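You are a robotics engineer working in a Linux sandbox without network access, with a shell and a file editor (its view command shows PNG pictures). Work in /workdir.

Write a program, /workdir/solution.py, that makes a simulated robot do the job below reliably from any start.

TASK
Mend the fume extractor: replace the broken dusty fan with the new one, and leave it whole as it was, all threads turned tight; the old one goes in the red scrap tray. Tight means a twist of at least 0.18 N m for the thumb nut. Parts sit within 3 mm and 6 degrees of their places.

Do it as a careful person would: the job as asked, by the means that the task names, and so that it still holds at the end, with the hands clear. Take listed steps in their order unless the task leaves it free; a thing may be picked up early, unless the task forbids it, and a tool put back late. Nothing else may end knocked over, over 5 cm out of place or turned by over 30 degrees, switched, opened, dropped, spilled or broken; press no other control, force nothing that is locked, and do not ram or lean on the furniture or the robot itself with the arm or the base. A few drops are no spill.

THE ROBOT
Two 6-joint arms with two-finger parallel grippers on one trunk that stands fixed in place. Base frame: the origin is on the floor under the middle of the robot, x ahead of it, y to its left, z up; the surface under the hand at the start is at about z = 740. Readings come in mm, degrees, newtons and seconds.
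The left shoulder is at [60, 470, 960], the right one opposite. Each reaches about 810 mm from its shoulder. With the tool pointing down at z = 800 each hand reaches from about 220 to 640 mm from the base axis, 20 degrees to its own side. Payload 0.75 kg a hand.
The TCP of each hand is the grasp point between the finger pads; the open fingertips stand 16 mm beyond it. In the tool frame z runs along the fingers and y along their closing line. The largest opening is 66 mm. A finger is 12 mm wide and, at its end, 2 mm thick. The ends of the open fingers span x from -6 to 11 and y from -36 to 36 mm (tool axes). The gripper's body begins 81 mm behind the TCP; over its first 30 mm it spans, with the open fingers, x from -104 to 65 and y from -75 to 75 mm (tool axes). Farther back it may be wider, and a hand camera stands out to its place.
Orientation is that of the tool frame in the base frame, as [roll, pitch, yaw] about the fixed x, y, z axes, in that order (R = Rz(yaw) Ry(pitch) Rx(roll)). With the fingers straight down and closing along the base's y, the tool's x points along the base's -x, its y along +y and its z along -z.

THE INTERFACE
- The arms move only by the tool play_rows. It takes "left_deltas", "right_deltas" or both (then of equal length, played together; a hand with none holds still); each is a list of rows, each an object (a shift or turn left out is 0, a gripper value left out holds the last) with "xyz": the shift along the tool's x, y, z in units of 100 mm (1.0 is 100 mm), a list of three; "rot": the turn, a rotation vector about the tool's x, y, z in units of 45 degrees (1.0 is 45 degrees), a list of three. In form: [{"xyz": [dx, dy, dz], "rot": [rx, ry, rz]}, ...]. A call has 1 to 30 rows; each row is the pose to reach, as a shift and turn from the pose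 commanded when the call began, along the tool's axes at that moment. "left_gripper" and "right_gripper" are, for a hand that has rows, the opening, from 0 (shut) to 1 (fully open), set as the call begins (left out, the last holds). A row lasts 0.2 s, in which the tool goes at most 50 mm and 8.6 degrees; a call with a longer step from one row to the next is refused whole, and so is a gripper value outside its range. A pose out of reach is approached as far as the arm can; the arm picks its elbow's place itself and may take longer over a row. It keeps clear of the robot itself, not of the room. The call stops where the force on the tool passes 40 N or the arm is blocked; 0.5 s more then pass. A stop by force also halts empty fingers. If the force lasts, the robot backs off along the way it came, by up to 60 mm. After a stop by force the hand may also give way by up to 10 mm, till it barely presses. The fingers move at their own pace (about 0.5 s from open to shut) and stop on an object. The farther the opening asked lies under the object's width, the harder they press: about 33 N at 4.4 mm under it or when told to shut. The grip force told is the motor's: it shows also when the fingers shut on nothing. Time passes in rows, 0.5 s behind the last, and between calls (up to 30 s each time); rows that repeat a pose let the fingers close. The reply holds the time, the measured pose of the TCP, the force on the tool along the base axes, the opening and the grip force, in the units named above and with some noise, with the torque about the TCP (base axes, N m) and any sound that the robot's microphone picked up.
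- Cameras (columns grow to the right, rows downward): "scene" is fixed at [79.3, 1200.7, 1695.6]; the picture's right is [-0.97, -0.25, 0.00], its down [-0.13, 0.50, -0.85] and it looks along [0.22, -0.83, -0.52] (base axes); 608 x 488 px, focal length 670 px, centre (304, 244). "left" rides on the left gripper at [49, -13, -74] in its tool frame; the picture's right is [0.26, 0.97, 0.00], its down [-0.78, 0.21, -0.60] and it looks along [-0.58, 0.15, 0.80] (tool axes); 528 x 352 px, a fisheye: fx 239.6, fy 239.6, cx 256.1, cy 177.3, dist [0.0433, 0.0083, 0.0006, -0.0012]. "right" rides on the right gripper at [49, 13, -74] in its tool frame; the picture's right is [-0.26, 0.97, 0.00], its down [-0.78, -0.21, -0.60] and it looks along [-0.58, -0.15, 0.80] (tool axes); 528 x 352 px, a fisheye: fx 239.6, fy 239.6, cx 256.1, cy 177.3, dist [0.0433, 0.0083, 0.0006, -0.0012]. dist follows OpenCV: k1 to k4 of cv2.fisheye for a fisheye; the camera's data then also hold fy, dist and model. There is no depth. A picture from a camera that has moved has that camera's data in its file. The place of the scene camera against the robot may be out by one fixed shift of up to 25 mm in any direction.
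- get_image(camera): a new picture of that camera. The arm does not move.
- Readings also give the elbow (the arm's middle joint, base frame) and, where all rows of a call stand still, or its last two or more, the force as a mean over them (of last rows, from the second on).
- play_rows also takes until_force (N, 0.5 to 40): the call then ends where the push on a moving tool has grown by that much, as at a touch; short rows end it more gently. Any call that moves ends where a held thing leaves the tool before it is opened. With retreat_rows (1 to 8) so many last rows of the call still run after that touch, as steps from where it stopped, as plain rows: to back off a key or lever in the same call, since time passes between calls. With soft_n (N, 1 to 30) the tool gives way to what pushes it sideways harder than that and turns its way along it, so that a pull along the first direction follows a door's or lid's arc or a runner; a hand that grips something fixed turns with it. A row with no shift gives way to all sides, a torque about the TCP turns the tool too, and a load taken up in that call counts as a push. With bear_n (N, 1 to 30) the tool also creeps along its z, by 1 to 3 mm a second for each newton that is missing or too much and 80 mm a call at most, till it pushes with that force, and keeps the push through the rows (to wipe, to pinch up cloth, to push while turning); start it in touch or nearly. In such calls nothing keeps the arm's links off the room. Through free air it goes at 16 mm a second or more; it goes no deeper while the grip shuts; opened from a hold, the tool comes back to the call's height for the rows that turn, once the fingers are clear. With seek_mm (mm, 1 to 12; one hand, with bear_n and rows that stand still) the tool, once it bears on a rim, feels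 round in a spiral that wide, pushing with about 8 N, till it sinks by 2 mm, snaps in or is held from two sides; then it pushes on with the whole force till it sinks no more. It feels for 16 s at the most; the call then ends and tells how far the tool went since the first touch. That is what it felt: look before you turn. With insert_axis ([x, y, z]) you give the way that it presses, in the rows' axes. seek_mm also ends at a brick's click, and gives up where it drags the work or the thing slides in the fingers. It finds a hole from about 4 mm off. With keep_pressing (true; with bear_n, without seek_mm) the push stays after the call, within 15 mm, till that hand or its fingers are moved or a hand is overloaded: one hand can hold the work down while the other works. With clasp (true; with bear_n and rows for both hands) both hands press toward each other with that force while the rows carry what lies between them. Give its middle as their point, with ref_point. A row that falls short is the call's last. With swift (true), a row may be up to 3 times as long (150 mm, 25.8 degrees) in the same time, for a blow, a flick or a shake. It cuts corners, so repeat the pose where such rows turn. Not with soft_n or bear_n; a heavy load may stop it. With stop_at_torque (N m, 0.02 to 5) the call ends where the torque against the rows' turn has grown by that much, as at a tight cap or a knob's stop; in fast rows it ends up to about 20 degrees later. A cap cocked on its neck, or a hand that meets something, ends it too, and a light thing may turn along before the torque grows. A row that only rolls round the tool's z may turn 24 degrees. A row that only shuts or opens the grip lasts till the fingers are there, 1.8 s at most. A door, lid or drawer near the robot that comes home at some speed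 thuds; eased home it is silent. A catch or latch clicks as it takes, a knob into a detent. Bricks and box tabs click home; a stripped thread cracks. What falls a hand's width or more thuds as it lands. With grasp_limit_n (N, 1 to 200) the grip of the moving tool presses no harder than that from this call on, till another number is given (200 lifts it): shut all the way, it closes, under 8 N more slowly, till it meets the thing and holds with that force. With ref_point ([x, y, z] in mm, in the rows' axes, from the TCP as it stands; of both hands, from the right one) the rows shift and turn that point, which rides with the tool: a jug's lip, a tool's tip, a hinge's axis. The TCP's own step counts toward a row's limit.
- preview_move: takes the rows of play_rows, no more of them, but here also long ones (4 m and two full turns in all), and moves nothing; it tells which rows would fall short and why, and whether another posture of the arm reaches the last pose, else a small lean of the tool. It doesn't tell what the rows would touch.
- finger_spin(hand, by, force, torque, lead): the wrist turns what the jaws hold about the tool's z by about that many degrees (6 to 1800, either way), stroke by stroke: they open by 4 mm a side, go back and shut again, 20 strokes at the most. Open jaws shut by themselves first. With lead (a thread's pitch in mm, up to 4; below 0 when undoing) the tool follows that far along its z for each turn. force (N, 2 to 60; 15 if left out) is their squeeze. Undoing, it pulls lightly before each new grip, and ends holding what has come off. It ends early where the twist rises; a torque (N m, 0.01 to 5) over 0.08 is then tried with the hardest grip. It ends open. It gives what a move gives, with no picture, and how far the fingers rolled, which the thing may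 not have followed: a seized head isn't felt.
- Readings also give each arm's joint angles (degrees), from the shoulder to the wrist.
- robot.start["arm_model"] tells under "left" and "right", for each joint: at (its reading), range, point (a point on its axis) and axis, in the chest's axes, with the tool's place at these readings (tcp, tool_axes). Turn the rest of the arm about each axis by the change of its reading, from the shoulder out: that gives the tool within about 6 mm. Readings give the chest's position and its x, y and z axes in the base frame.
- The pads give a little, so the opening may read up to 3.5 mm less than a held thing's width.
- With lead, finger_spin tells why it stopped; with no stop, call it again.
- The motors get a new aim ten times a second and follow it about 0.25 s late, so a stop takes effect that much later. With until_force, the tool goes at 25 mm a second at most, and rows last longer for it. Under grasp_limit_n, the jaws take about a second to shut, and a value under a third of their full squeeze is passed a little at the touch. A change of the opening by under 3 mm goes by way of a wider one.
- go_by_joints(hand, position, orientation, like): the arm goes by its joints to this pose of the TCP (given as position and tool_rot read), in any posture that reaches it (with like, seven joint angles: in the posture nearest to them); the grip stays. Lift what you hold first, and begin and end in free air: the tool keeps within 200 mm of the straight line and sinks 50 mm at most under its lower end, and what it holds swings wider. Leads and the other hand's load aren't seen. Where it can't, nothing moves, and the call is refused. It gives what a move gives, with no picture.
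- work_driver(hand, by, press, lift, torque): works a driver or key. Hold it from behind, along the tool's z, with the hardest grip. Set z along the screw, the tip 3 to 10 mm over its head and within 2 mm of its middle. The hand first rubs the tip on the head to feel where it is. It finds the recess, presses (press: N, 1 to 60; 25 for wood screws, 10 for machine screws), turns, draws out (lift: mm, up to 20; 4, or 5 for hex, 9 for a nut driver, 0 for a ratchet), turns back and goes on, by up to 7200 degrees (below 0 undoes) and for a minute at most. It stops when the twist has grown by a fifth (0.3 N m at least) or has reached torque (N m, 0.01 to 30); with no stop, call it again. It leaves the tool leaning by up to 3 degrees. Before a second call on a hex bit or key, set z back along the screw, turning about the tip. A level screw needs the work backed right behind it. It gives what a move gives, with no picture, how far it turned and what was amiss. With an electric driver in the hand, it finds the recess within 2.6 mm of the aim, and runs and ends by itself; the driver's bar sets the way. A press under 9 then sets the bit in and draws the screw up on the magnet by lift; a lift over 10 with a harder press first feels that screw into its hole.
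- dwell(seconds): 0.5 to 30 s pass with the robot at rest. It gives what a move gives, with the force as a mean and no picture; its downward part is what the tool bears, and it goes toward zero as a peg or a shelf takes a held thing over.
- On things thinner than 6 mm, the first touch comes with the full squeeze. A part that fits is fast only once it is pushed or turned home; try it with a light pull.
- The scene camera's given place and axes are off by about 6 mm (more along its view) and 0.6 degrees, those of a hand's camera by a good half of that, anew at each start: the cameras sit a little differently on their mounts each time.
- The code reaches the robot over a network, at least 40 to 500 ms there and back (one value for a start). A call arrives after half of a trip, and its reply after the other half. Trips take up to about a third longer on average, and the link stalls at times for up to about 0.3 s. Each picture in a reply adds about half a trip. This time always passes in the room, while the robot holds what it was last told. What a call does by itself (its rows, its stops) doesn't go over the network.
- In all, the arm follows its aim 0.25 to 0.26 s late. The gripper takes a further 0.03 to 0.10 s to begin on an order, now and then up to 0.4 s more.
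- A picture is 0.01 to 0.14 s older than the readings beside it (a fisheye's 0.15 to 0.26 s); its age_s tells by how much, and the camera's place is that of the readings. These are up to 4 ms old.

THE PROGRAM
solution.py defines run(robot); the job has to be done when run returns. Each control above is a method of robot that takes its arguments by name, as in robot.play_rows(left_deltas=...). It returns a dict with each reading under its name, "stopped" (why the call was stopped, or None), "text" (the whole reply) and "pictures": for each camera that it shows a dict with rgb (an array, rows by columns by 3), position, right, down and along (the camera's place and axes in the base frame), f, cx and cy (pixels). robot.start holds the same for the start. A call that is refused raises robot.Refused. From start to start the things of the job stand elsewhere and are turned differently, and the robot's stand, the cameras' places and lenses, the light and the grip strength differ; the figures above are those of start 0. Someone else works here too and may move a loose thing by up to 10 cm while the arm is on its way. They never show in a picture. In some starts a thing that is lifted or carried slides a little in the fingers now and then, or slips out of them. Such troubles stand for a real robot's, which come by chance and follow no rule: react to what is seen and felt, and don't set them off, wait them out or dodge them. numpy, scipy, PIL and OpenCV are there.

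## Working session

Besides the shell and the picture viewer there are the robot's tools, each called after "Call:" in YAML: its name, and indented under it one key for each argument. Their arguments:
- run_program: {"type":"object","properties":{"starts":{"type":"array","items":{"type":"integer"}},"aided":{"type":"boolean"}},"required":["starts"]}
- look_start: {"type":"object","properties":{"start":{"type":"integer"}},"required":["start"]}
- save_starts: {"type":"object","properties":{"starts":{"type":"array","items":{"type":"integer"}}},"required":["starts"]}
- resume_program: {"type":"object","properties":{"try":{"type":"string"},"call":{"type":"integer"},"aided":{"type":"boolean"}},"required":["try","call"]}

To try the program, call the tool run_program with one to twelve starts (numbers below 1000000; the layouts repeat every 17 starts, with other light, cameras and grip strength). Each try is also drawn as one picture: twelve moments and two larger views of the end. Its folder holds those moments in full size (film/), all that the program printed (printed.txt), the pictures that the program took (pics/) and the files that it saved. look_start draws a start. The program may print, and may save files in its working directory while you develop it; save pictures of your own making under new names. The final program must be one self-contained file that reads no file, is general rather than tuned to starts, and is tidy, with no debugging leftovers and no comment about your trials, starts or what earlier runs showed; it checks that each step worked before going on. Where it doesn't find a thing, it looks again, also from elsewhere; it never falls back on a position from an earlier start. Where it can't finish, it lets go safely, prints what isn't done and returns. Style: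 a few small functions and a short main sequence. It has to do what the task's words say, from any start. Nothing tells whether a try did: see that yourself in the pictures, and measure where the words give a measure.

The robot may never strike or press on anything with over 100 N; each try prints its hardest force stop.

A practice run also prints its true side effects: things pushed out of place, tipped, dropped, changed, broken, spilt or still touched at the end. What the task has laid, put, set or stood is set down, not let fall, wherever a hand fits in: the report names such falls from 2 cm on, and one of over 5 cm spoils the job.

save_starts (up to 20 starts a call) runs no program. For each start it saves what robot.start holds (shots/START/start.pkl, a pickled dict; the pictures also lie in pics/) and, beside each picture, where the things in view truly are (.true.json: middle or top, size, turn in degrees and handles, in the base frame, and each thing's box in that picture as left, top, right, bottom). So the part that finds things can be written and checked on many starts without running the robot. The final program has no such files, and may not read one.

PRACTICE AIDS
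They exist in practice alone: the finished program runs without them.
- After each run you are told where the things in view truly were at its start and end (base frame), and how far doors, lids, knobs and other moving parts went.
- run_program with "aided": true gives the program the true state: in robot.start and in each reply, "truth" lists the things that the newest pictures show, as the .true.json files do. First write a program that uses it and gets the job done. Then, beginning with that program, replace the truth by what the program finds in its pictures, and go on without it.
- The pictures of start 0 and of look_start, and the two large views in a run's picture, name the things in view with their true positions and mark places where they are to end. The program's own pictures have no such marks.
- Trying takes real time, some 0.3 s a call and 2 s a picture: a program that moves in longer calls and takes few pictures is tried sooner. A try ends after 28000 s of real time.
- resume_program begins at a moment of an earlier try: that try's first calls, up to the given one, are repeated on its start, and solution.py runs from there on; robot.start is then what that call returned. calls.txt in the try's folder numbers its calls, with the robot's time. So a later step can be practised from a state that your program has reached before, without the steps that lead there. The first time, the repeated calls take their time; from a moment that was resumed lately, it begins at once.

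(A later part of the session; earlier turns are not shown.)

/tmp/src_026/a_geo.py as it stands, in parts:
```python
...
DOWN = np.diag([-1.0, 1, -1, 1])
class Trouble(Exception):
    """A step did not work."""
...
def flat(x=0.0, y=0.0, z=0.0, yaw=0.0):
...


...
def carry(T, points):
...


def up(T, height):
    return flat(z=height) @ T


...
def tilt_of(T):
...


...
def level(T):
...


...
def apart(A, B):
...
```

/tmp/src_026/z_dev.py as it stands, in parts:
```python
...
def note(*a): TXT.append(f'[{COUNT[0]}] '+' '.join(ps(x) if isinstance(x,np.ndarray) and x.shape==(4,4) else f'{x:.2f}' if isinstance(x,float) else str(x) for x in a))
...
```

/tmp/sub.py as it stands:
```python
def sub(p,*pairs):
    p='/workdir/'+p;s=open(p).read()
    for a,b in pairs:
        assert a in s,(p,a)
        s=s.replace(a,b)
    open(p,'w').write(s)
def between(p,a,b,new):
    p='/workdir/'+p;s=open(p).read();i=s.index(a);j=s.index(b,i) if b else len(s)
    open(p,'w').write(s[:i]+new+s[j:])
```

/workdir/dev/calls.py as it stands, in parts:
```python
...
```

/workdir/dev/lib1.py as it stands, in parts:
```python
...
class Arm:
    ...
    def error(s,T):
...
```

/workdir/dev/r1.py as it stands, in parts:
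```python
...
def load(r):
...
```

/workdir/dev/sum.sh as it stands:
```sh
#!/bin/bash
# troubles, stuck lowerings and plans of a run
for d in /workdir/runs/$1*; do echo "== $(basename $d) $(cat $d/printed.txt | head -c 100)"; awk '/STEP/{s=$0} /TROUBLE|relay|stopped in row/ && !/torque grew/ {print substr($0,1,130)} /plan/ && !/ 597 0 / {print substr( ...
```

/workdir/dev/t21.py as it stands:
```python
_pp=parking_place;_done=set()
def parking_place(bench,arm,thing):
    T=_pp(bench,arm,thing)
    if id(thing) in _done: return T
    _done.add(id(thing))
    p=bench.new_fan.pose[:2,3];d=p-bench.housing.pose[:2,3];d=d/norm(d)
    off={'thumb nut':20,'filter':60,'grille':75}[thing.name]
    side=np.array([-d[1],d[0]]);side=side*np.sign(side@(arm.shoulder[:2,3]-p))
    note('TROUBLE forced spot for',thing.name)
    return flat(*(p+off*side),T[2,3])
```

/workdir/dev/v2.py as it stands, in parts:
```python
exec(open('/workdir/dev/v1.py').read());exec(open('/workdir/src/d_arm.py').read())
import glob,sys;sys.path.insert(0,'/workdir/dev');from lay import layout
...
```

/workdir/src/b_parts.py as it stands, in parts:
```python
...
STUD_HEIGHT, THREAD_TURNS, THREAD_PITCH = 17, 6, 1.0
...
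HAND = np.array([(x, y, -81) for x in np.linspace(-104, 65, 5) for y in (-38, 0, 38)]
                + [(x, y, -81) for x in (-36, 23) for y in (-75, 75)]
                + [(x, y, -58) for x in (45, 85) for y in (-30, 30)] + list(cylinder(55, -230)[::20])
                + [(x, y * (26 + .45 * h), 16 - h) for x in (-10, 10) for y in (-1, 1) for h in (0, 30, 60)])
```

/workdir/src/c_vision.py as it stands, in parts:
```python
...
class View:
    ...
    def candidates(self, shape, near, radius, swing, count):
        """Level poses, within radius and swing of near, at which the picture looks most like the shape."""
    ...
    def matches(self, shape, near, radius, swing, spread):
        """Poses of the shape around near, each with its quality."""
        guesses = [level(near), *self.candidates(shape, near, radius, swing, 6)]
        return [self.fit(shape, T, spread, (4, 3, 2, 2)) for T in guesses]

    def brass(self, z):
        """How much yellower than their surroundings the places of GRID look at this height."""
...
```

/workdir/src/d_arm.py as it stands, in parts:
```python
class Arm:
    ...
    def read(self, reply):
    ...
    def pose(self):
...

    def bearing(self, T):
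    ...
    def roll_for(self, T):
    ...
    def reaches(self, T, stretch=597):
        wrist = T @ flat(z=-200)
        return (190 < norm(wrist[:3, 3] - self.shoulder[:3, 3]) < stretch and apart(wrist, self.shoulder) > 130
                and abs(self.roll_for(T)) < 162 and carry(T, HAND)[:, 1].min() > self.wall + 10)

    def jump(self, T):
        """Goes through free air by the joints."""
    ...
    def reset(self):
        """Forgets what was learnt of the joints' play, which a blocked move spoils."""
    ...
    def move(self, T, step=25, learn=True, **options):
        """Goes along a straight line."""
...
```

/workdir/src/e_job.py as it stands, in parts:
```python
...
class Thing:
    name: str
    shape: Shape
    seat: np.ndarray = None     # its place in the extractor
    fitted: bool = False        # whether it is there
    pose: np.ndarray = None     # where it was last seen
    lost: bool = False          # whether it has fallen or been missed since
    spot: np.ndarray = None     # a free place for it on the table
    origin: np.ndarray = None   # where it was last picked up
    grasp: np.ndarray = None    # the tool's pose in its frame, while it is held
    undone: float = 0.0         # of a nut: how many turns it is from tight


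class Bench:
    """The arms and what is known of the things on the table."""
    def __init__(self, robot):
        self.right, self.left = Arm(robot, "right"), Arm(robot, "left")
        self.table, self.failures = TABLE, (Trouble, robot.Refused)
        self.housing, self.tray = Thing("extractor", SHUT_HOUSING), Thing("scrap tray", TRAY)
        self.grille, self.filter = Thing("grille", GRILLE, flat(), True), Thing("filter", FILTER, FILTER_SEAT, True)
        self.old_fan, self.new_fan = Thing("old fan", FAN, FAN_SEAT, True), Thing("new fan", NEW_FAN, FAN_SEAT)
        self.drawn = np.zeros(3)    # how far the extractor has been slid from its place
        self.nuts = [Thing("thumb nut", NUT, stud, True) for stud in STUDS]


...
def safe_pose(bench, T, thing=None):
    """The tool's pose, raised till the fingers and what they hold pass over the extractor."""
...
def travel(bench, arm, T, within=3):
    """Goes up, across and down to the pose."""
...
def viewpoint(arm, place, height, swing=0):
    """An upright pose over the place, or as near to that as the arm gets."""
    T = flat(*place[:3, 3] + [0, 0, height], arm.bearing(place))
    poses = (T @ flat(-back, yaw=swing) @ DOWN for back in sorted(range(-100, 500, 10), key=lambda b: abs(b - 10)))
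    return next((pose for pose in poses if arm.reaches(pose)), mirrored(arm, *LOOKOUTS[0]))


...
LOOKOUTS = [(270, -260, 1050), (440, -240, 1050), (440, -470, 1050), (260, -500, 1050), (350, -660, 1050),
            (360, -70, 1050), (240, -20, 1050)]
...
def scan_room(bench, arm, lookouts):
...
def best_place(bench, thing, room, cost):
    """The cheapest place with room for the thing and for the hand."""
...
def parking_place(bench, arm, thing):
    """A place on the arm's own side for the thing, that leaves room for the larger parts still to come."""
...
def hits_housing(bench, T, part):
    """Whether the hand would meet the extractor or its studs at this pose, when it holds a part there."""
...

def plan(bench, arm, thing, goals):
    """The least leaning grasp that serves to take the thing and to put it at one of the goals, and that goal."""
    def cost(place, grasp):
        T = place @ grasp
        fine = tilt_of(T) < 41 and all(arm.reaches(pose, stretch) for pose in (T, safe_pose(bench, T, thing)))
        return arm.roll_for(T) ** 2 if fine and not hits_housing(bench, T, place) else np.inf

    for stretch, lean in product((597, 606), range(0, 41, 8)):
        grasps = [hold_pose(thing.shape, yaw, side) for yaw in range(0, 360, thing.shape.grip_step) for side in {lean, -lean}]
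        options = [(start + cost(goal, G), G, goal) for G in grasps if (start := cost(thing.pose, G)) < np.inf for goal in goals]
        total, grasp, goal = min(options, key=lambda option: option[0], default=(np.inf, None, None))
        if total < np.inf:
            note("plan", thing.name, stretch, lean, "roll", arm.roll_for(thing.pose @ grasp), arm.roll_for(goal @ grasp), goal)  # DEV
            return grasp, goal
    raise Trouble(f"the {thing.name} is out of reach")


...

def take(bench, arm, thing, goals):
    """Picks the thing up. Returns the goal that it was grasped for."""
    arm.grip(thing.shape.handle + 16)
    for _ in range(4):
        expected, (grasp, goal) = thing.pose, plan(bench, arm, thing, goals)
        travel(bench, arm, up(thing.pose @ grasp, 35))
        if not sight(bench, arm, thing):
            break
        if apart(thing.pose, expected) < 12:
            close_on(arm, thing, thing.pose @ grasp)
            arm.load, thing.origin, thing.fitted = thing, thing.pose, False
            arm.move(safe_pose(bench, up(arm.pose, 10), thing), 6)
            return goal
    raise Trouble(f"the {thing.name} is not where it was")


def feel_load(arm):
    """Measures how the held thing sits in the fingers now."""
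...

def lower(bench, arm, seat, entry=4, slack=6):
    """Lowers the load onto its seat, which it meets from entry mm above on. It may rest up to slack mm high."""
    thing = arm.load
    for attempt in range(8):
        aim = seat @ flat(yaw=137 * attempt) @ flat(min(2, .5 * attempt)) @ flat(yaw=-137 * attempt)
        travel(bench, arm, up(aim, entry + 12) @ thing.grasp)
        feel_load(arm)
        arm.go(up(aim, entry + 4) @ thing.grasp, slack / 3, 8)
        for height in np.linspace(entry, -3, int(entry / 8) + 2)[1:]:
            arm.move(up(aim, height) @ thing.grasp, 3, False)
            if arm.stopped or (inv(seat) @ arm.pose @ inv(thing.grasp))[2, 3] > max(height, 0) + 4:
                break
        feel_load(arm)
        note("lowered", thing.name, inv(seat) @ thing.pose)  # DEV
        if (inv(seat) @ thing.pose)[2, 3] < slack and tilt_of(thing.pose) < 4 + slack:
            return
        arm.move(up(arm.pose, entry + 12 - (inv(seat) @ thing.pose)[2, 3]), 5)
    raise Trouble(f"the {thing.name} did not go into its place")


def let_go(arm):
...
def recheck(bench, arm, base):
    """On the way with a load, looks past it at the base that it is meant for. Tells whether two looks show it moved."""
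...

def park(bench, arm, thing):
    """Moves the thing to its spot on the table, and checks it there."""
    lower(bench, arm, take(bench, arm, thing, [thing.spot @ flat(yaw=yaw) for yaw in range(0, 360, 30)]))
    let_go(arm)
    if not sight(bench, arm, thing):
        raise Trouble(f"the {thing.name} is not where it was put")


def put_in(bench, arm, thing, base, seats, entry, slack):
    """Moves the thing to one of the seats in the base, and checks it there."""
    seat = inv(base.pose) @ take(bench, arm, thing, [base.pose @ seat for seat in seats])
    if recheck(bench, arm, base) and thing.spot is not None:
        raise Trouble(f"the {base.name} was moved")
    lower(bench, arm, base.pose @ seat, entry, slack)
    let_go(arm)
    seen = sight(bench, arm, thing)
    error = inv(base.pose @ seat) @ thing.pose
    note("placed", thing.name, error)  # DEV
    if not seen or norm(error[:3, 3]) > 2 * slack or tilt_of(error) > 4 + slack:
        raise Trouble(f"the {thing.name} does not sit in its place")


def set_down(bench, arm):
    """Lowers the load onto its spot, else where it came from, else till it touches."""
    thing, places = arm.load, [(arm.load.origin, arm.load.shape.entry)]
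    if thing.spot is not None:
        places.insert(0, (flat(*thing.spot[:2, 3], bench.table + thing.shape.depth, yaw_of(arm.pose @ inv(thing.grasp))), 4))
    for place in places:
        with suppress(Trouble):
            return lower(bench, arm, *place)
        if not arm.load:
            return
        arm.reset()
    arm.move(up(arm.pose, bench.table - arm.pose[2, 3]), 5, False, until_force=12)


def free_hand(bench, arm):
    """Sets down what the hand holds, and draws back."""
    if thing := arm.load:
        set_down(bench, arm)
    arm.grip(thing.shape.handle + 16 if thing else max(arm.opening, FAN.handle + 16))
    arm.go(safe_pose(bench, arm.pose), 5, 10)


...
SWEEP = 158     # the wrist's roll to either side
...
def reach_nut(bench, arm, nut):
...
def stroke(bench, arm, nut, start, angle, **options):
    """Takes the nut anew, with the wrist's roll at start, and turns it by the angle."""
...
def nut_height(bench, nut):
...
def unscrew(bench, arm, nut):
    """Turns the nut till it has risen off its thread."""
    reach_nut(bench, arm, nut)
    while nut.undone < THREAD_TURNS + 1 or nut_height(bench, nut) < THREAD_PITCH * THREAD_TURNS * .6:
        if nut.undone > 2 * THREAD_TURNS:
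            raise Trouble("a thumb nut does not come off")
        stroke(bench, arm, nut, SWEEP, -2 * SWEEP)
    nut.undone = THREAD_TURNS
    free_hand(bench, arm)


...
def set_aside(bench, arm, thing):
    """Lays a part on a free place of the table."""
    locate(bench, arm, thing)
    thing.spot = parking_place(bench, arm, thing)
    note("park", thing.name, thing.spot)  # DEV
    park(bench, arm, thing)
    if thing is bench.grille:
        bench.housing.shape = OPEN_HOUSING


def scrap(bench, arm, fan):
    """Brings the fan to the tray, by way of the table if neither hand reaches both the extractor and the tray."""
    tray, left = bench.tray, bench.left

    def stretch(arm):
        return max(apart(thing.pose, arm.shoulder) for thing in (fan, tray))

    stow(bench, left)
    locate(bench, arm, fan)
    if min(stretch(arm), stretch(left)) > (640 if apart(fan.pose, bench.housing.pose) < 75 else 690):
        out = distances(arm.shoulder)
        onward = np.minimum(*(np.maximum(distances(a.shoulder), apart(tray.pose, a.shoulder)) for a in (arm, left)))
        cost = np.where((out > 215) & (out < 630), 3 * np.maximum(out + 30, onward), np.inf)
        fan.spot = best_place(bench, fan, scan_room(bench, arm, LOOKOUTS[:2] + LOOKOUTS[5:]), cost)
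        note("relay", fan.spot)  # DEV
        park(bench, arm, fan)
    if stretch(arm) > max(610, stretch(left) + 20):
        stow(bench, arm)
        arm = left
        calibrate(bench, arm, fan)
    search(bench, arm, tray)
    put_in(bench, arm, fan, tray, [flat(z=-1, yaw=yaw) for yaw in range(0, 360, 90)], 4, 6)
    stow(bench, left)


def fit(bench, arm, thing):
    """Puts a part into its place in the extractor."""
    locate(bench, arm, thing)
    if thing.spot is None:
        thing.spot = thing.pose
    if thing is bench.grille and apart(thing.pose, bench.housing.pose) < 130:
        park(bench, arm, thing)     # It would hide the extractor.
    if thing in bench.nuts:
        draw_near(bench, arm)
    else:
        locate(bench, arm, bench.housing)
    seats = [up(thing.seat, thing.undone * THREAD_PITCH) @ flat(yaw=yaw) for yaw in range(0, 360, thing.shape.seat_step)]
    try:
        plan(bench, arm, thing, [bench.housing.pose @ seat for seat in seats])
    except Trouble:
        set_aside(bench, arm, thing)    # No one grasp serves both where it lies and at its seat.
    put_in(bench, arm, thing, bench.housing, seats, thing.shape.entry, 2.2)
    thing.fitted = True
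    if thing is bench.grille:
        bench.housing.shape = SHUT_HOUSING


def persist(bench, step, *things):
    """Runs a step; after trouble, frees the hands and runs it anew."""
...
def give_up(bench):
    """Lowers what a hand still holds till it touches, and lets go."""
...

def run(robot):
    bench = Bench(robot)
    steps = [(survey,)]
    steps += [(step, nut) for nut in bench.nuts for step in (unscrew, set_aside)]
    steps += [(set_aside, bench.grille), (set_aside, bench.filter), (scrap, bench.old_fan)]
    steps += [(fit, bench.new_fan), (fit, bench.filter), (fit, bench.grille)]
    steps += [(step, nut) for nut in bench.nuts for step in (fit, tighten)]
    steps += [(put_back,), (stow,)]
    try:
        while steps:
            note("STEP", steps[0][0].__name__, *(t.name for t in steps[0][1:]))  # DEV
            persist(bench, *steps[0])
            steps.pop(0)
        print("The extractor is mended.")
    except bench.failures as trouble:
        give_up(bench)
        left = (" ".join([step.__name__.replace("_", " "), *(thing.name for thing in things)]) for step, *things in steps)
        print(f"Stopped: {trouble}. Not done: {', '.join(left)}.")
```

```bash
cd /workdir; python3 - <<'E'
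exec(open('/tmp/sub.py').read())
sub('src/d_arm.py',
('''        return (190 < norm(wrist[:3, 3] - self.shoulder[:3, 3]) < stretch and apart(wrist, self.shoulder) > 130
                and abs(self.roll_for(T)) < 162 and carry(T, HAND)[:, 1].min() > self.wall + 10)
''','''        return (190 < norm(wrist[:3, 3] - self.shoulder[:3, 3]) < stretch and apart(wrist, self.shoulder) > 130
                and abs(self.bearing(wrist)) < 100 and abs(self.roll_for(T)) < 162
                and carry(T, HAND)[:, 1].min() > self.wall + 10)
'''))
sub('src/c_vision.py',
('''        guesses = [level(near), *self.candidates(shape, near, radius, swing, 6)]
''','''        guesses = [level(near), *self.candidates(shape, near, radius, swing, 6)]
        if tilt_of(near) > 4 and not shape.bodies:
            guesses.append(near)
'''))
sub('src/e_job.py',
('''    poses = (T @ flat(-back, yaw=swing) @ DOWN for back in sorted(range(-100, 500, 10), key=lambda b: abs(b - 10)))
''','''    shifts = sorted(product(range(-100, 500, 10), range(0, 100, 20)), key=lambda s: np.hypot(s[0] - 10, 2 * s[1]))
    poses = (flat(y=off_wall) @ T @ flat(-back, yaw=swing) @ DOWN for back, off_wall in shifts)
'''),
("    spot: np.ndarray = None     # a free place for it on the table\n",""),
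('''def plan(bench, arm, thing, goals):''','''def feasible(bench, arm, thing, place, grasp, stretch):
    T = place @ grasp
    return (tilt_of(T) < 41 and all(arm.reaches(pose, stretch) for pose in (T, safe_pose(bench, T, thing)))
            and not hits_housing(bench, T, place))


def plan(bench, arm, thing, goals):'''),
('''        T = place @ grasp
        fine = tilt_of(T) < 41 and all(arm.reaches(pose, stretch) for pose in (T, safe_pose(bench, T, thing)))
        return arm.roll_for(T) ** 2 if fine and not hits_housing(bench, T, place) else np.inf
''','''        return arm.roll_for(place @ grasp) ** 2 if feasible(bench, arm, thing, place, grasp, stretch) else np.inf
'''),
('''            arm.load, thing.origin, thing.fitted = thing, thing.pose, False
            arm.move(safe_pose(bench, up(arm.pose, 10), thing), 6)
            return goal
''','''            lift(bench, arm, thing)
            return goal
'''),
('''def take(bench, arm, thing, goals):''','''def lift(bench, arm, thing):
    """Raises the grasped thing, and checks that it came free."""
    start, arm.load, thing.origin, thing.fitted = arm.pose, thing, thing.pose, False
    arm.move(safe_pose(bench, up(start, 10), thing), 6)
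    if arm.stopped or arm.push < -9.5:
        arm.move(start, 6, False)
        let_go(arm)
        thing.fitted = thing.seat is not None and norm((thing.pose - bench.housing.pose @ thing.seat)[:3, 3]) < 12
        raise Trouble(f"the {thing.name} is stuck")


def take(bench, arm, thing, goals):'''),
('''        travel(bench, arm, up(aim, entry + 12) @ thing.grasp)
        feel_load(arm)
''','''        travel(bench, arm, up(aim, entry + 12) @ thing.grasp)
        feel_load(arm)
        check_grasp(bench, arm, seat)
'''),
('''        arm.move(up(arm.pose, entry + 12 - (inv(seat) @ thing.pose)[2, 3]), 5)
''','''        arm.move(up(arm.pose, entry + 12 - (inv(seat) @ thing.pose)[2, 3]), 5)
        check_grasp(bench, arm, seat)
'''),
('''def lower(bench''','''def check_grasp(bench, arm, seat):
    thing = arm.load
    if tilt_of(seat @ thing.grasp) > 12 and not feasible(bench, arm, thing, seat, thing.grasp, 612):
        raise Trouble(f"the {thing.name} has turned in the fingers")


def lower(bench'''),
('''def park(bench, arm, thing):
    """Moves the thing to its spot on the table, and checks it there."""
    lower(bench, arm, take(bench, arm, thing, [thing.spot @ flat''','''def park(bench, arm, thing, spot):
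    """Moves the thing to the spot on the table, and checks it there."""
    lower(bench, arm, take(bench, arm, thing, [spot @ flat'''),
("recheck(bench, arm, base) and thing.spot is not None:","recheck(bench, arm, base) and base is bench.housing:"),
('''    thing.spot = parking_place(bench, arm, thing)
    note("park", thing.name, thing.spot)  # DEV
    park(bench, arm, thing)
''','''    park(bench, arm, thing, parking_place(bench, arm, thing))
'''),
('''        fan.spot = best_place(bench, fan, scan_room(bench, arm, LOOKOUTS[:2] + LOOKOUTS[5:]), cost)
        note("relay", fan.spot)  # DEV
        park(bench, arm, fan)
''','''        note("relay")  # DEV
        park(bench, arm, fan, best_place(bench, fan, scan_room(bench, arm, LOOKOUTS[:2] + LOOKOUTS[5:]), cost))
'''),
('''    if thing.spot is None:
        thing.spot = thing.pose
''',''),
("        park(bench, arm, thing)     # It would hide","        set_aside(bench, arm, thing)    # It would hide"),
("nut_height(bench, nut) < THREAD_PITCH * THREAD_TURNS * .6:","nut_height(bench, nut) < 2.2:"),
('''def scrap(''','''def take_off(bench, arm, nut):
    if nut.fitted:
        unscrew(bench, arm, nut)
    set_aside(bench, arm, nut)


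def scrap('''),
("[(step, nut) for nut in bench.nuts for step in (unscrew, set_aside)]","[(take_off, nut) for nut in bench.nuts]"))
between('src/e_job.py','def set_down','def free_hand','''def set_down(bench, arm):
    """Takes the load back to where it came from, or else lowers it till it touches."""
    thing = arm.load
    with suppress(Trouble):
        feel_load(arm)
        check_grasp(bench, arm, thing.origin)
        return lower(bench, arm, thing.origin, thing.shape.entry)
    if arm.load:
        arm.reset()
        arm.move(up(arm.pose, bench.table - arm.pose[2, 3]), 5, False, until_force=12)
        thing.pose, thing.lost = arm.pose @ inv(thing.grasp), True


''')
E
grep -n "spot" src/e_job.py; dev/mk.sh t21.py
```

```text
319:        spot = flat(*known[:2, 3], height + rise, heading) @ flat(-arm.load.shape.radius - 90)
320:        poses = [spot @ flat(yaw=side) @ DOWN for side in (90, -90)]
330:def park(bench, arm, thing, spot):
331:    """Moves the thing to the spot on the table, and checks it there."""
332:    lower(bench, arm, take(bench, arm, thing, [spot @ flat(yaw=yaw) for yaw in range(0, 360, 30)]))
```

```bash
cd /workdir; cat >> dev/t21.py <<'E'
_un=unscrew
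def unscrew(bench,arm,nut):
    if 'x' in _done: return _un(bench,arm,nut)
    _done.add('x');note('TROUBLE forced early end')
    reach_nut(bench,arm,nut)
    while nut.undone<5: stroke(bench, arm, nut, SWEEP, -2 * SWEEP)
    free_hand(bench,arm)
E
dev/mk.sh t21.py; sed -n '/^def fit/,/^def persist/p' src/e_job.py
```

```text
def fit(bench, arm, thing):
    """Puts a part into its place in the extractor."""
    locate(bench, arm, thing)
    if thing is bench.grille and apart(thing.pose, bench.housing.pose) < 130:
        set_aside(bench, arm, thing)    # It would hide the extractor.
    if thing in bench.nuts:
        draw_near(bench, arm)
    else:
        locate(bench, arm, bench.housing)
    seats = [up(thing.seat, thing.undone * THREAD_PITCH) @ flat(yaw=yaw) for yaw in range(0, 360, thing.shape.seat_step)]
    try:
        plan(bench, arm, thing, [bench.housing.pose @ seat for seat in seats])
    except Trouble:
        set_aside(bench, arm, thing)    # No one grasp serves both where it lies and at its seat.
    put_in(bench, arm, thing, bench.housing, seats, thing.shape.entry, 2.2)
    thing.fitted = True
    if thing is bench.grille:
        bench.housing.shape = SHUT_HOUSING


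def persist(bench, step, *things):
```

Call:
run_program:
  starts: [58,57,55,61]
  aided: true

```text
start 58: the program ran to its end; ended at 1363 s after 970 calls; force stops 2, the hardest at 42 N; side effects: none; picture: runs/031_start58/film.png
truly, at the start (base frame, mm): extractor housing middle [457.0, -153.0, 789.0], turned -95.0 degrees; new fan middle [367.0, -418.0, 758.0], turned 4.0 degrees; carbon filter middle [457.0, -153.0, 805.0], turned -95.0 degrees; extractor grille middle [457.0, -153.0, 828.0], turned -95.0 degrees; thumb nut middle [462.0, -91.0, 829.0], turned -95.0 degrees; thumb nut middle [451.0, -214.0, 829.0], turned -95.0 degrees; scrap top [320.0, 37.0, 744.0], turned -58.0 degrees; red scrap tray middle [320.0, 37.0, 755.0], turned -58.0 degrees; leaflet middle [711.0, -241.0, 873.0], turned -94.0 degrees; green plug middle [384.0, 346.0, 746.0], turned -90.0 degrees; safety goggles middle [730.0, -618.0, 777.0], turned -105.0 degrees
truly, at the end (base frame, mm): extractor housing middle [449.0, -160.0, 789.0], turned -98.0 degrees; new fan middle [450.0, -161.0, 772.0], turned -8.0 degrees; carbon filter middle [450.0, -160.0, 805.0], turned -98.0 degrees; extractor grille middle [450.0, -161.0, 828.0], turned -98.0 degrees; thumb nut middle [458.0, -99.0, 829.0], turned -139.0 degrees; thumb nut middle [441.0, -222.0, 829.0], turned -88.0 degrees; broken dusty fan middle [322.0, 39.0, 762.0], turned -58.0 degrees; scrap top [320.0, 37.0, 744.0], turned -58.0 degrees; yellow plug middle [384.0, 460.0, 746.0], turned -90.0 degrees; green plug middle [384.0, 346.0, 746.0], turned -90.0 degrees
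The extractor is mended.

start 57: the program ran to its end; ended at 1942 s after 1061 calls; force stops 0; side effects: none; picture: runs/031_start57/film.png
truly, at the start (base frame, mm): extractor housing middle [297.0, -221.0, 789.0], turned -96.0 degrees; new fan middle [259.0, -406.0, 758.0], turned -165.0 degrees; carbon filter middle [297.0, -221.0, 805.0], turned -96.0 degrees; extractor grille middle [297.0, -221.0, 828.0], turned -96.0 degrees; thumb nut middle [303.0, -159.0, 829.0], turned -96.0 degrees; thumb nut middle [290.0, -283.0, 829.0], turned -96.0 degrees; scrap top [326.0, 75.0, 744.0], turned -71.0 degrees; yellow plug middle [384.0, 460.0, 746.0], turned -90.0 degrees; green plug middle [384.0, 346.0, 746.0], turned -90.0 degrees; leaflet middle [600.0, -263.0, 873.0], turned -85.0 degrees; wiring chart middle [694.0, 640.0, 906.0], turned -90.0 degrees
truly, at the end (base frame, mm): extractor housing middle [294.0, -226.0, 789.0], turned -98.0 degrees; carbon filter middle [295.0, -225.0, 805.0], turned -97.0 degrees; extractor grille middle [294.0, -226.0, 828.0], turned -98.0 degrees; thumb nut middle [302.0, -164.0, 829.0], turned -133.0 degrees; thumb nut middle [286.0, -287.0, 829.0], turned -132.0 degrees; broken dusty fan middle [324.0, 74.0, 762.0], turned -70.0 degrees; scrap top [326.0, 75.0, 744.0], turned -71.0 degrees; yellow plug middle [384.0, 460.0, 746.0], turned -90.0 degrees; green plug middle [384.0, 346.0, 746.0], turned -90.0 degrees; leaflet middle [600.0, -263.0, 873.0], turned -85.0 degrees
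The extractor is mended.

start 55: the program ran to its end; ended at 1646 s after 1027 calls; force stops 0; side effects: none; picture: runs/031_start55/film.png
truly, at the start (base frame, mm): extractor housing middle [354.0, -84.0, 789.0], turned -167.0 degrees; new fan middle [431.0, -341.0, 758.0], turned -123.0 degrees; carbon filter middle [354.0, -84.0, 805.0], turned -167.0 degrees; extractor grille middle [354.0, -84.0, 828.0], turned -167.0 degrees; thumb nut middle [415.0, -70.0, 829.0], turned -167.0 degrees; thumb nut middle [294.0, -98.0, 829.0], turned -167.0 degrees; scrap top [329.0, 158.0, 744.0], turned -93.0 degrees; red scrap tray middle [329.0, 158.0, 755.0], turned -93.0 degrees; leaflet middle [675.0, 59.0, 873.0], turned -78.0 degrees; green plug middle [384.0, 496.0, 746.0], turned -90.0 degrees
truly, at the end (base frame, mm): extractor housing middle [353.0, -85.0, 789.0], turned -166.0 degrees; carbon filter middle [353.0, -85.0, 805.0], turned -166.0 degrees; extractor grille middle [353.0, -86.0, 828.0], turned -166.0 degrees; thumb nut middle [413.0, -70.0, 829.0], turned 144.0 degrees; thumb nut middle [293.0, -100.0, 829.0], turned 153.0 degrees; broken dusty fan middle [328.0, 160.0, 762.0], turned 177.0 degrees; scrap top [329.0, 157.0, 744.0], turned -93.0 degrees; red scrap tray middle [329.0, 157.0, 755.0], turned -93.0 degrees
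The extractor is mended.

start 61: the program ran to its end; ended at 1914 s after 1226 calls; force stops 0; side effects: none; picture: runs/031_start61/film.png
truly, at the start (base frame, mm): extractor housing middle [448.0, -128.0, 789.0], turned -130.0 degrees; new fan middle [478.0, -426.0, 758.0], turned -59.0 degrees; carbon filter middle [448.0, -128.0, 805.0], turned -130.0 degrees; extractor grille middle [448.0, -128.0, 828.0], turned -130.0 degrees; thumb nut middle [487.0, -81.0, 829.0], turned -130.0 degrees; thumb nut middle [408.0, -176.0, 829.0], turned -130.0 degrees; scrap top [441.0, 95.0, 744.0], turned -111.0 degrees; red scrap tray middle [441.0, 95.0, 755.0], turned -111.0 degrees; green plug middle [434.0, 346.0, 746.0], turned -90.0 degrees
truly, at the end (base frame, mm): extractor housing middle [441.0, -132.0, 789.0], turned -131.0 degrees; carbon filter middle [441.0, -132.0, 805.0], turned -131.0 degrees; extractor grille middle [442.0, -133.0, 828.0], turned -131.0 degrees; thumb nut middle [483.0, -86.0, 829.0], turned -173.0 degrees; thumb nut middle [400.0, -179.0, 829.0], turned -89.0 degrees; broken dusty fan middle [444.0, 97.0, 762.0], turned -112.0 degrees; scrap top [441.0, 95.0, 744.0], turned -111.0 degrees; yellow plug middle [434.0, 460.0, 746.0], turned -90.0 degrees; green plug middle [434.0, 346.0, 746.0], turned -90.0 degrees
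The extractor is mended.
```

```bash
cd /workdir; dev/sum.sh 031 30 | cut -c1-150; rm -rf /tmp/src_031; cp -r src /tmp/src_031; df -h /workdir | tail -1; du -sh runs
```

```text
== 031_start55 The extractor is mended.
[52] TROUBLE forced early end
[133] TROUBLE forced spot for thumb nut
[148] TROUBLE the thumb nut is stuck
[323] TROUBLE forced spot for thumb nut
[334] TROUBLE the right hand was stopped: something is under it
[417] TROUBLE forced spot for grille
[433] TROUBLE the right hand was stopped: something is under it
[509] TROUBLE forced spot for filter
[521] TROUBLE the right hand was stopped: something is under it
[612] plan old fan 597 16 roll -34.01 -1.32 [333.6  154.93 7
   stuck 2 unsettled 7
== 031_start57 The extractor is mended.
[37] TROUBLE forced early end
[113] TROUBLE forced spot for thumb nut
[114] plan thumb nut 597 8 roll -1.15 -6.37 [ 226.09 -400.9 
[125] TROUBLE the thumb nut is stuck
[290] TROUBLE forced spot for thumb nut
[291] plan thumb nut 597 8 roll -0.88 6.48 [ 226.04 -401.15 
[301] TROUBLE the right hand was stopped: something is under it
[386] TROUBLE forced spot for grille
[387] plan grille 597 16 roll -7.34 3.53 [ 171.87 -391.67  7
[397]   >> play_rows ['stopped in row 2 (right hand): the held thing left the tool; the commanded pose is now the measured one']
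[398] TROUBLE the grille slipped out of the fingers
[439] TROUBLE the grille has turned in the fingers
[525]   >> play_rows ["stopped in row 10 (right hand): the force on the tool changed by as much as was asked; the commanded pose n
[597] TROUBLE forced spot for filter
[598] plan filter 597 16 roll -33.25 0.69 [ 186.67 -394.08  
[610] TROUBLE the right hand was stopped: the pose is out of reach
[685] plan old fan 597 8 roll 7.00 0.71 [304.36  77.02 768.2
   stuck 1 unsettled 1
== 031_start58 The extractor is mended.
[37] TROUBLE forced early end
[112] TROUBLE forced spot for thumb nut
[127] TROUBLE the thumb nut is stuck
[290] TROUBLE forced spot for thumb nut
[300]   >> play_rows ['stops so far: 1, the hardest at 41 N', 'stopped in row 10 (right hand): the force on the tool passed its li
[301] TROUBLE the right hand was stopped: stopped in row 10 (right hand): the force on the tool passed its limit at 41 N (the read
[379] TROUBLE forced spot for grille
[393]   >> play_rows ['stops so far: 2, the hardest at 42 N', 'stopped in row 5 (right hand): the force on the tool passed its lim
[394] TROUBLE the right hand was stopped: stopped in row 5 (right hand): the force on the tool passed its limit at 42 N (the readi
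[513] TROUBLE forced spot for filter
[525] TROUBLE the right hand was stopped: something is under it
   stuck 5 unsettled 4
== 031_start61 The extractor is mended.
[40] TROUBLE forced early end
[131] TROUBLE forced spot for thumb nut
[141] TROUBLE the thumb nut is stuck
[297] TROUBLE forced spot for thumb nut
[309] TROUBLE the right hand was stopped: something is under it
[358]   >> play_rows ['stopped in row 9 (right hand): the held thing left the tool; the commanded pose is now the measured one']
[359] TROUBLE the thumb nut slipped out of the fingers
[423] plan thumb nut 597 40 roll 26.83 -153.13 [ 334.71 -539
[476] plan thumb nut 597 40 roll 24.29 -152.80 [ 334.71 -539
[560] TROUBLE forced spot for grille
[575] TROUBLE the right hand was stopped: something is under it
[649] TROUBLE forced spot for filter
[663] TROUBLE the right hand was stopped: something is under it
[726] relay
[790]   >> play_rows ['stopped in row 8 (left hand): the held thing left the tool; the commanded pose is now the measured one']
[791] TROUBLE the old fan slipped out of the fingers
   stuck 1 unsettled 2
/dev/vda        252G   17G   65G  21% /
15G	runs
```

```bash
cd /workdir; awk -F'[][]' '$2>=386 && $2<=600' runs/031_start57/log.txt | cut -c1-170; python3 dev/calls.py 031_start57 396 560 right grille | grep get_ | head -3; python3 - <<'E'
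import pickle
st,C=pickle.load(open('/workdir/runs/031_start57/calls.pkl','rb'))
for i,(n,r) in enumerate(C[:580]):
    if n=='get_image' and i>390:
        t=[(x['name'][-7:],x['centre'],x['yaw'],x.get('tilt')) for x in r.get('truth',[]) if ('grille' in x['name'] or 'housing' in x['name'])]
        if t: print(i+1,t)
E
```

```text
[386] TROUBLE forced spot for grille
[387] plan grille 597 16 roll -7.34 3.53 [ 171.87 -391.67  743.22] yaw 60.0 tilt 0.0
[390]   see grille [ 278.58 -215.83  819.55] 88 0 0.95; [ 278.58 -215.83  819.55] 88 0 0.95;
[391]   grip at [ 0.51 -0.19 -1.22] [ 0.38 -0.56  0.56 -0.18 -0.33  0.4 ]
[397]   >> play_rows ['stopped in row 2 (right hand): the held thing left the tool; the commanded pose is now the measured one']
[398] TROUBLE the grille slipped out of the fingers
[405]   see grille [ 311.6  -391.18  771.77] 58 16 0.90; [ 315.48 -391.79  767.27] 57 15 0.78;
[408]   see grille [ 311.66 -390.63  767.21] 58 17 0.97; [ 312.28 -390.92  769.64] 58 12 0.53;
[411]   see grille [ 312.21 -390.64  767.24] 58 17 0.97; [ 312.48 -390.74  766.89] 58 15 0.80;
[427] plan grille 597 0 roll 1.61 -12.50 [ 256.   -572.    743.22] yaw 30.0 tilt 0.0
[431]   see grille [ 311.73 -390.05  766.14] 59 17 0.97; [ 311.73 -390.05  766.15] 59 17 0.97;
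[433]   grip at [ 0.75  0.86 -1.55] [-0.3  -1.9   0.31 -0.27  0.07  0.34]
[439]   held [ -2.91   0.02 -18.74] yaw 44.9 tilt 12.8 0.93
[439] TROUBLE the grille has turned in the fingers
[442]   held [ -2.89   0.02 -18.74] yaw 44.9 tilt 12.6 0.92
[447]   held [ -2.9    0.05 -18.71] yaw 45.0 tilt 12.6 0.80
[453]   held [ -2.91   0.02 -18.71] yaw 45.0 tilt 12.9 0.92
[453] lowered grille [ 0.81 -1.45 -0.35] yaw -0.1 tilt 0.4
[459]   held [ -2.93   0.05 -18.71] yaw 45.0 tilt 12.7 0.79
[465]   held [ -2.86   0.01 -18.7 ] yaw 45.0 tilt 12.5 0.90
[465] lowered grille [-0.08 -0.91 -0.57] yaw 0.3 tilt 0.1
[468]   held [ -2.88   0.05 -18.72] yaw 45.1 tilt 12.3 0.81
[474]   held [ -2.81   0.02 -18.7 ] yaw 45.2 tilt 12.1 0.91
[474] lowered grille [ 1.38 -2.26 -0.19] yaw 0.5 tilt 0.4
[478]   held [ -2.86   0.07 -18.7 ] yaw 45.2 tilt 12.0 0.81
[484]   held [ -2.83   0.02 -18.71] yaw 45.2 tilt 12.3 0.91
[484] lowered grille [ 2.84 -1.17 -0.05] yaw 0.5 tilt 0.3
[488]   held [ -2.86   0.06 -18.71] yaw 45.2 tilt 12.0 0.80
[494]   held [ -2.87   0.03 -18.7 ] yaw 45.2 tilt 12.5 0.90
[494] lowered grille [ 1.83 -3.4   0.1 ] yaw 0.3 tilt 0.5
[497]   held [ -2.9    0.06 -18.69] yaw 45.2 tilt 12.3 0.80
[503]   held [ -2.85   0.02 -18.72] yaw 45.3 tilt 12.3 0.91
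[503] lowered grille [ 1.77 -2.18 -0.15] yaw 0.5 tilt 0.5
[507]   held [ -2.88   0.05 -18.71] yaw 45.3 tilt 12.3 0.80
[513]   held [ -2.86   0.02 -18.7 ] yaw 45.3 tilt 12.4 0.91
[513] lowered grille [-0.46  1.68 -0.53] yaw -0.1 tilt 0.1
[516]   held [ -2.87   0.06 -18.71] yaw 45.3 tilt 12.3 0.79
[522]   held [ -2.82   0.02 -18.71] yaw 45.3 tilt 12.1 0.91
[522] lowered grille [-0.05 -3.48 -0.36] yaw 0.3 tilt 0.5
[525]   >> play_rows ["stopped in row 10 (right hand): the force on the tool changed by as much as was asked; the commanded pose now lies on the row's line, as far along 
[533]   see grille [ 316.21 -390.59  767.04] 59 18 0.97; [ 311.72 -398.28  767.65] 59 18 0.82;
[536]   see grille [ 316.66 -390.2   765.99] 59 18 0.96; [ 317.1  -390.65  766.87] 58 16 0.69;
[539]   see grille [ 316.78 -390.07  766.  ] 59 18 0.96; [ 317.45 -390.57  767.13] 58 14 0.58;
[555] plan grille 597 0 roll -2.29 -12.03 [ 260.   -572.    743.22] yaw 30.0 tilt 0.0
[559]   see grille [ 316.57 -390.11  764.61] 59 18 0.97; [ 321.06 -382.36  763.67] 59 18 0.83;
[564]   go 5 1.20 [-0.47 -0.77 -0.15] 0.90
[564]   grip at [-0.47 -0.77 -0.15] [-0.02 -1.62  0.44 -0.13  0.16  0.1 ]
[570]   held [  1.21   0.03 -19.79] yaw 45.2 tilt 0.5 0.91
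[574]   held [  1.13   0.05 -19.76] yaw 45.3 tilt 0.1 0.96
[574] lowered grille [ 1.36 -1.12 -3.05] yaw 0.0 tilt 0.6
[578]   see grille [ 261.71 -573.13  740.32] 30 1 0.98; [ 261.71 -573.13  740.32] 30 1 0.98;
[578] STEP set_aside filter
[582]   see extractor [ 279.32 -215.61  819.99] 88 0 0.96; [ 279.32 -215.61  819.99] 88 0 0.96;
[597] TROUBLE forced spot for filter
[598] plan filter 597 16 roll -33.25 0.69 [ 186.67 -394.08  749.72] yaw 30.0 tilt 0.0
405 get_image
408 get_image
411 get_image
405 [('housing', [294.0, -219.0, 789.0], -93.0, 0), (' grille', [327.0, -393.0, 775.0], -121.0, 16)]
408 [('housing', [294.0, -219.0, 789.0], -93.0, 0), (' grille', [327.0, -393.0, 775.0], -121.0, 16)]
411 [('housing', [294.0, -219.0, 789.0], -93.0, 0), (' grille', [327.0, -393.0, 775.0], -121.0, 16)]
414 [('housing', [294.0, -219.0, 789.0], -93.0, 0), (' grille', [327.0, -393.0, 775.0], -121.0, 16)]
417 [('housing', [294.0, -219.0, 789.0], -93.0, 0), (' grille', [327.0, -393.0, 775.0], -121.0, 16)]
420 [('housing', [294.0, -219.0, 789.0], -93.0, 0), (' grille', [327.0, -393.0, 775.0], -121.0, 16)]
423 [('housing', [294.0, -219.0, 789.0], -93.0, 0), (' grille', [327.0, -393.0, 775.0], -121.0, 16)]
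426 [('housing', [294.0, -219.0, 789.0], -93.0, 0), (' grille', [327.0, -393.0, 775.0], -121.0, 16)]
431 [('housing', [294.0, -219.0, 789.0], -93.0, 0), (' grille', [327.0, -393.0, 775.0], -121.0, 16)]
439 [('housing', [294.0, -219.0, 789.0], -93.0, 0), (' grille', [267.0, -574.0, 769.0], -151.0, 12)]
442 [('housing', [294.0, -219.0, 789.0], -93.0, 0), (' grille', [267.0, -573.0, 769.0], -150.0, 11)]
447 [('housing', [294.0, -219.0, 789.0], -93.0, 0), (' grille', [326.0, -394.0, 806.0], -121.0, 16)]
453 [('housing', [294.0, -219.0, 789.0], -93.0, 0), (' grille', [329.0, -393.0, 775.0], -121.0, 16)]
459 [('housing', [294.0, -219.0, 789.0], -93.0, 0), (' grille', [326.0, -392.0, 808.0], -121.0, 16)]
465 [('housing', [294.0, -219.0, 789.0], -93.0, 0), (' grille', [328.0, -394.0, 775.0], -121.0, 16)]
468 [('housing', [294.0, -219.0, 789.0], -93.0, 0), (' grille', [329.0, -394.0, 807.0], -122.0, 16)]
474 [('housing', [294.0, -219.0, 789.0], -93.0, 0), (' grille', [330.0, -393.0, 775.0], -121.0, 16)]
478 [('housing', [294.0, -219.0, 789.0], -93.0, 0), (' grille', [326.0, -391.0, 808.0], -121.0, 16)]
484 [('housing', [294.0, -219.0, 789.0], -93.0, 0), (' grille', [330.0, -391.0, 775.0], -121.0, 16)]
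488 [('housing', [294.0, -219.0, 789.0], -93.0, 0), (' grille', [328.0, -395.0, 808.0], -121.0, 16)]
494 [('housing', [294.0, -219.0, 789.0], -93.0, 0), (' grille', [331.0, -393.0, 774.0], -121.0, 15)]
497 [('housing', [294.0, -219.0, 789.0], -93.0, 0), (' grille', [330.0, -392.0, 807.0], -121.0, 15)]
503 [('housing', [294.0, -219.0, 789.0], -93.0, 0), (' grille', [330.0, -393.0, 774.0], -121.0, 15)]
507 [('housing', [294.0, -219.0, 789.0], -93.0, 0), (' grille', [323.0, -394.0, 808.0], -121.0, 16)]
513 [('housing', [294.0, -219.0, 789.0], -93.0, 0), (' grille', [325.0, -393.0, 775.0], -121.0, 16)]
516 [('housing', [294.0, -219.0, 789.0], -93.0, 0), (' grille', [325.0, -393.0, 809.0], -121.0, 16)]
522 [('housing', [294.0, -219.0, 789.0], -93.0, 0), (' grille', [330.0, -395.0, 774.0], -121.0, 15)]
533 [('housing', [294.0, -219.0, 789.0], -93.0, 0), (' grille', [332.0, -394.0, 774.0], -121.0, 17)]
536 [('housing', [294.0, -219.0, 789.0], -93.0, 0), (' grille', [332.0, -394.0, 774.0], -121.0, 17)]
539 [('housing', [294.0, -219.0, 789.0], -93.0, 0), (' grille', [332.0, -394.0, 774.0], -121.0, 17)]
542 [('housing', [294.0, -219.0, 789.0], -93.0, 0), (' grille', [332.0, -394.0, 774.0], -121.0, 17)]
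545 [('housing', [294.0, -219.0, 789.0], -93.0, 0), (' grille', [332.0, -394.0, 774.0], -121.0, 17)]
548 [('housing', [294.0, -219.0, 789.0], -93.0, 0), (' grille', [332.0, -394.0, 774.0], -121.0, 17)]
551 [('housing', [294.0, -219.0, 789.0], -93.0, 0), (' grille', [332.0, -394.0, 774.0], -121.0, 17)]
554 [('housing', [294.0, -219.0, 789.0], -93.0, 0), (' grille', [332.0, -394.0, 774.0], -121.0, 17)]
559 [('housing', [294.0, -219.0, 789.0], -93.0, 0), (' grille', [332.0, -394.0, 774.0], -121.0, 17)]
570 [('housing', [294.0, -219.0, 789.0], -93.0, 0), (' grille', [271.0, -573.0, 770.0], -150.0, 1)]
574 [('housing', [294.0, -219.0, 789.0], -93.0, 0), (' grille', [272.0, -575.0, 751.0], -151.0, 0)]
578 [('housing', [294.0, -219.0, 789.0], -93.0, 0), (' grille', [273.0, -575.0, 750.0], -151.0, 0)]
```

```bash
cd /workdir; python3 - <<'E'
exec(open('/tmp/sub.py').read())
sub('src/e_job.py',
('''        note("lowered", thing.name, inv(seat) @ thing.pose)  # DEV
        if (inv(seat) @ thing.pose)[2, 3] < slack and tilt_of(thing.pose) < 4 + slack:
            return
        arm.move(up(arm.pose, entry + 12 - (inv(seat) @ thing.pose)[2, 3]), 5)
''','''        error = inv(seat) @ thing.pose
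        note("lowered", thing.name, error)  # DEV
        if error[2, 3] < slack and tilt_of(error) < 4 + slack:
            return
        arm.move(up(arm.pose, entry + 12 - error[2, 3]), 5)
'''),
("(Trouble, robot.Refused)","(Trouble, ValueError, robot.Refused)"))
between('src/e_job.py','def run(robot)',None,'''def run(robot):
    bench = Bench(robot)
    steps = [("find the parts", survey),
             *[("take off a thumb nut", take_off, nut) for nut in bench.nuts],
             *[(f"take off the {part.name}", set_aside, part) for part in (bench.grille, bench.filter)],
             ("put the old fan in the tray", scrap, bench.old_fan),
             *[(f"fit the {part.name}", fit, part) for part in (bench.new_fan, bench.filter, bench.grille)],
             *[(f"{step.__name__} a thumb nut", step, nut) for nut in bench.nuts for step in (fit, tighten)],
             ("leave the extractor in its place", put_back),
             ("draw the hand back", stow)]
    for done, (name, *step) in enumerate(steps):
        note("STEP", name)  # DEV
        try:
            persist(bench, *step)
        except bench.failures as trouble:
            give_up(bench)
            print(f"Could not {name}: {trouble}. Not done: {'; '.join(todo for todo, *_ in steps[done:])}.")
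            return
    print("The extractor is mended.")
''')
E
cat > dev/final.sh <<'E'
#!/bin/bash
cd /workdir/src; cat [a-y]_*.py | grep -v '# DEV$' > ${1:-../solution.py}; python3 -m py_compile ${1:-../solution.py}
E
chmod +x dev/final.sh; dev/final.sh /tmp/final.py; wc /tmp/final.py; awk 'length>120{print FILENAME": "FNR": "length}' /tmp/final.py | wc -l;  awk 'length>120{print FNR": "$0}' /tmp/final.py; python3 -m pyflakes /tmp/final.py 2>&1 | head
```

```text
 1282  7960 60645 /tmp/final.py
18
324:             np.add.at(kernel, tuple(at.T), np.c_[sign * nx, sign * ny, np.c_[nx * nx - ny * ny, 2 * nx * ny] * (sign == 0)[:, None]])
373:         dark = cv2.blur(cv2.morphologyEx(shade, cv2.MORPH_BLACKHAT, np.ones((9, 9))), (3, 3)) * (norm(around, axis=2) < 10)
417:         self.zero, self.points, self.axes = zero * self.signs, points + chest, axes * (self.signs / norm(axes, axis=1))[:, None]
663:     return [bench.housing.pose @ other.seat if other.fitted else other.pose for other in (bench.old_fan, bench.new_fan, *bench.nuts)
687:         view.hide(carry(arm.pose @ inv(arm.load.grasp), [(x, y, z) for x in (-w, w) for y in (-h, h) for z in (0, -depth)]))
696:         lookouts = [viewpoint(arm, flat(*last[:2, 3], bench.table), 250), *sorted(lookouts, key=lambda T: apart(T, last))]
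701:         below = flat(*(lookout @ flat(-70))[:2, 3], bench.table + thing.shape.depth, 0 if last is None else yaw_of(last))
734:     for back, aside, rise, swing in ((20, 0, 130, 0), (50, -35, 85, -35), (0, 35, 85, 35), (10, 0, 65, 80), (0, 0, 65, -80)):
739:             result = least_squares(misfit, np.r_[arm.offsets, pose[:3, 3], yaw_of(pose)], loss="soft_l1", f_scale=2, max_nfev=15)
756:     cost = np.where(room > .8 * need, cost + 4 * np.maximum(0, need + 30 - room) + 40 * np.maximum(0, need - room), np.inf)
767:     cost = np.where(fine, off + .5 * out + 3 * np.maximum(0, GRID[..., 1] + 220) + 4 * np.maximum(0, 70 - ahead), np.inf)
802:         grasps = [hold_pose(thing.shape, yaw, side) for yaw in range(0, 360, thing.shape.grip_step) for side in {lean, -lean}]
803:         options = [(start + cost(goal, G), G, goal) for G in grasps if (start := cost(thing.pose, G)) < np.inf for goal in goals]
898:     heading = np.degrees(np.arctan2(*(first - arm.pose)[1::-1, 3])) if apart(arm.pose, first) > 100 else arm.bearing(first)
987:         shifts = [flat(x, y) for x in range(-200, 50, 5) for y in range(-200, 50, 5) if stretch(flat(x, y) @ pose) < 545]
1033:         views = [look_from(bench, arm, viewpoint(arm, T @ flat(yaw=swing) @ flat(-60), 0, swing)) for swing in (-110, 0, 110)]
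1071:     bays = [flat(*place, bench.table, arm.bearing(flat(*place)) + side) for place in places for side in (-90, -65, -40, 40, 65, 90)]
1234:     seats = [up(thing.seat, thing.undone * THREAD_PITCH) @ flat(yaw=yaw) for yaw in range(0, 360, thing.shape.seat_step)]
python3.13: No module named pyflakes
```

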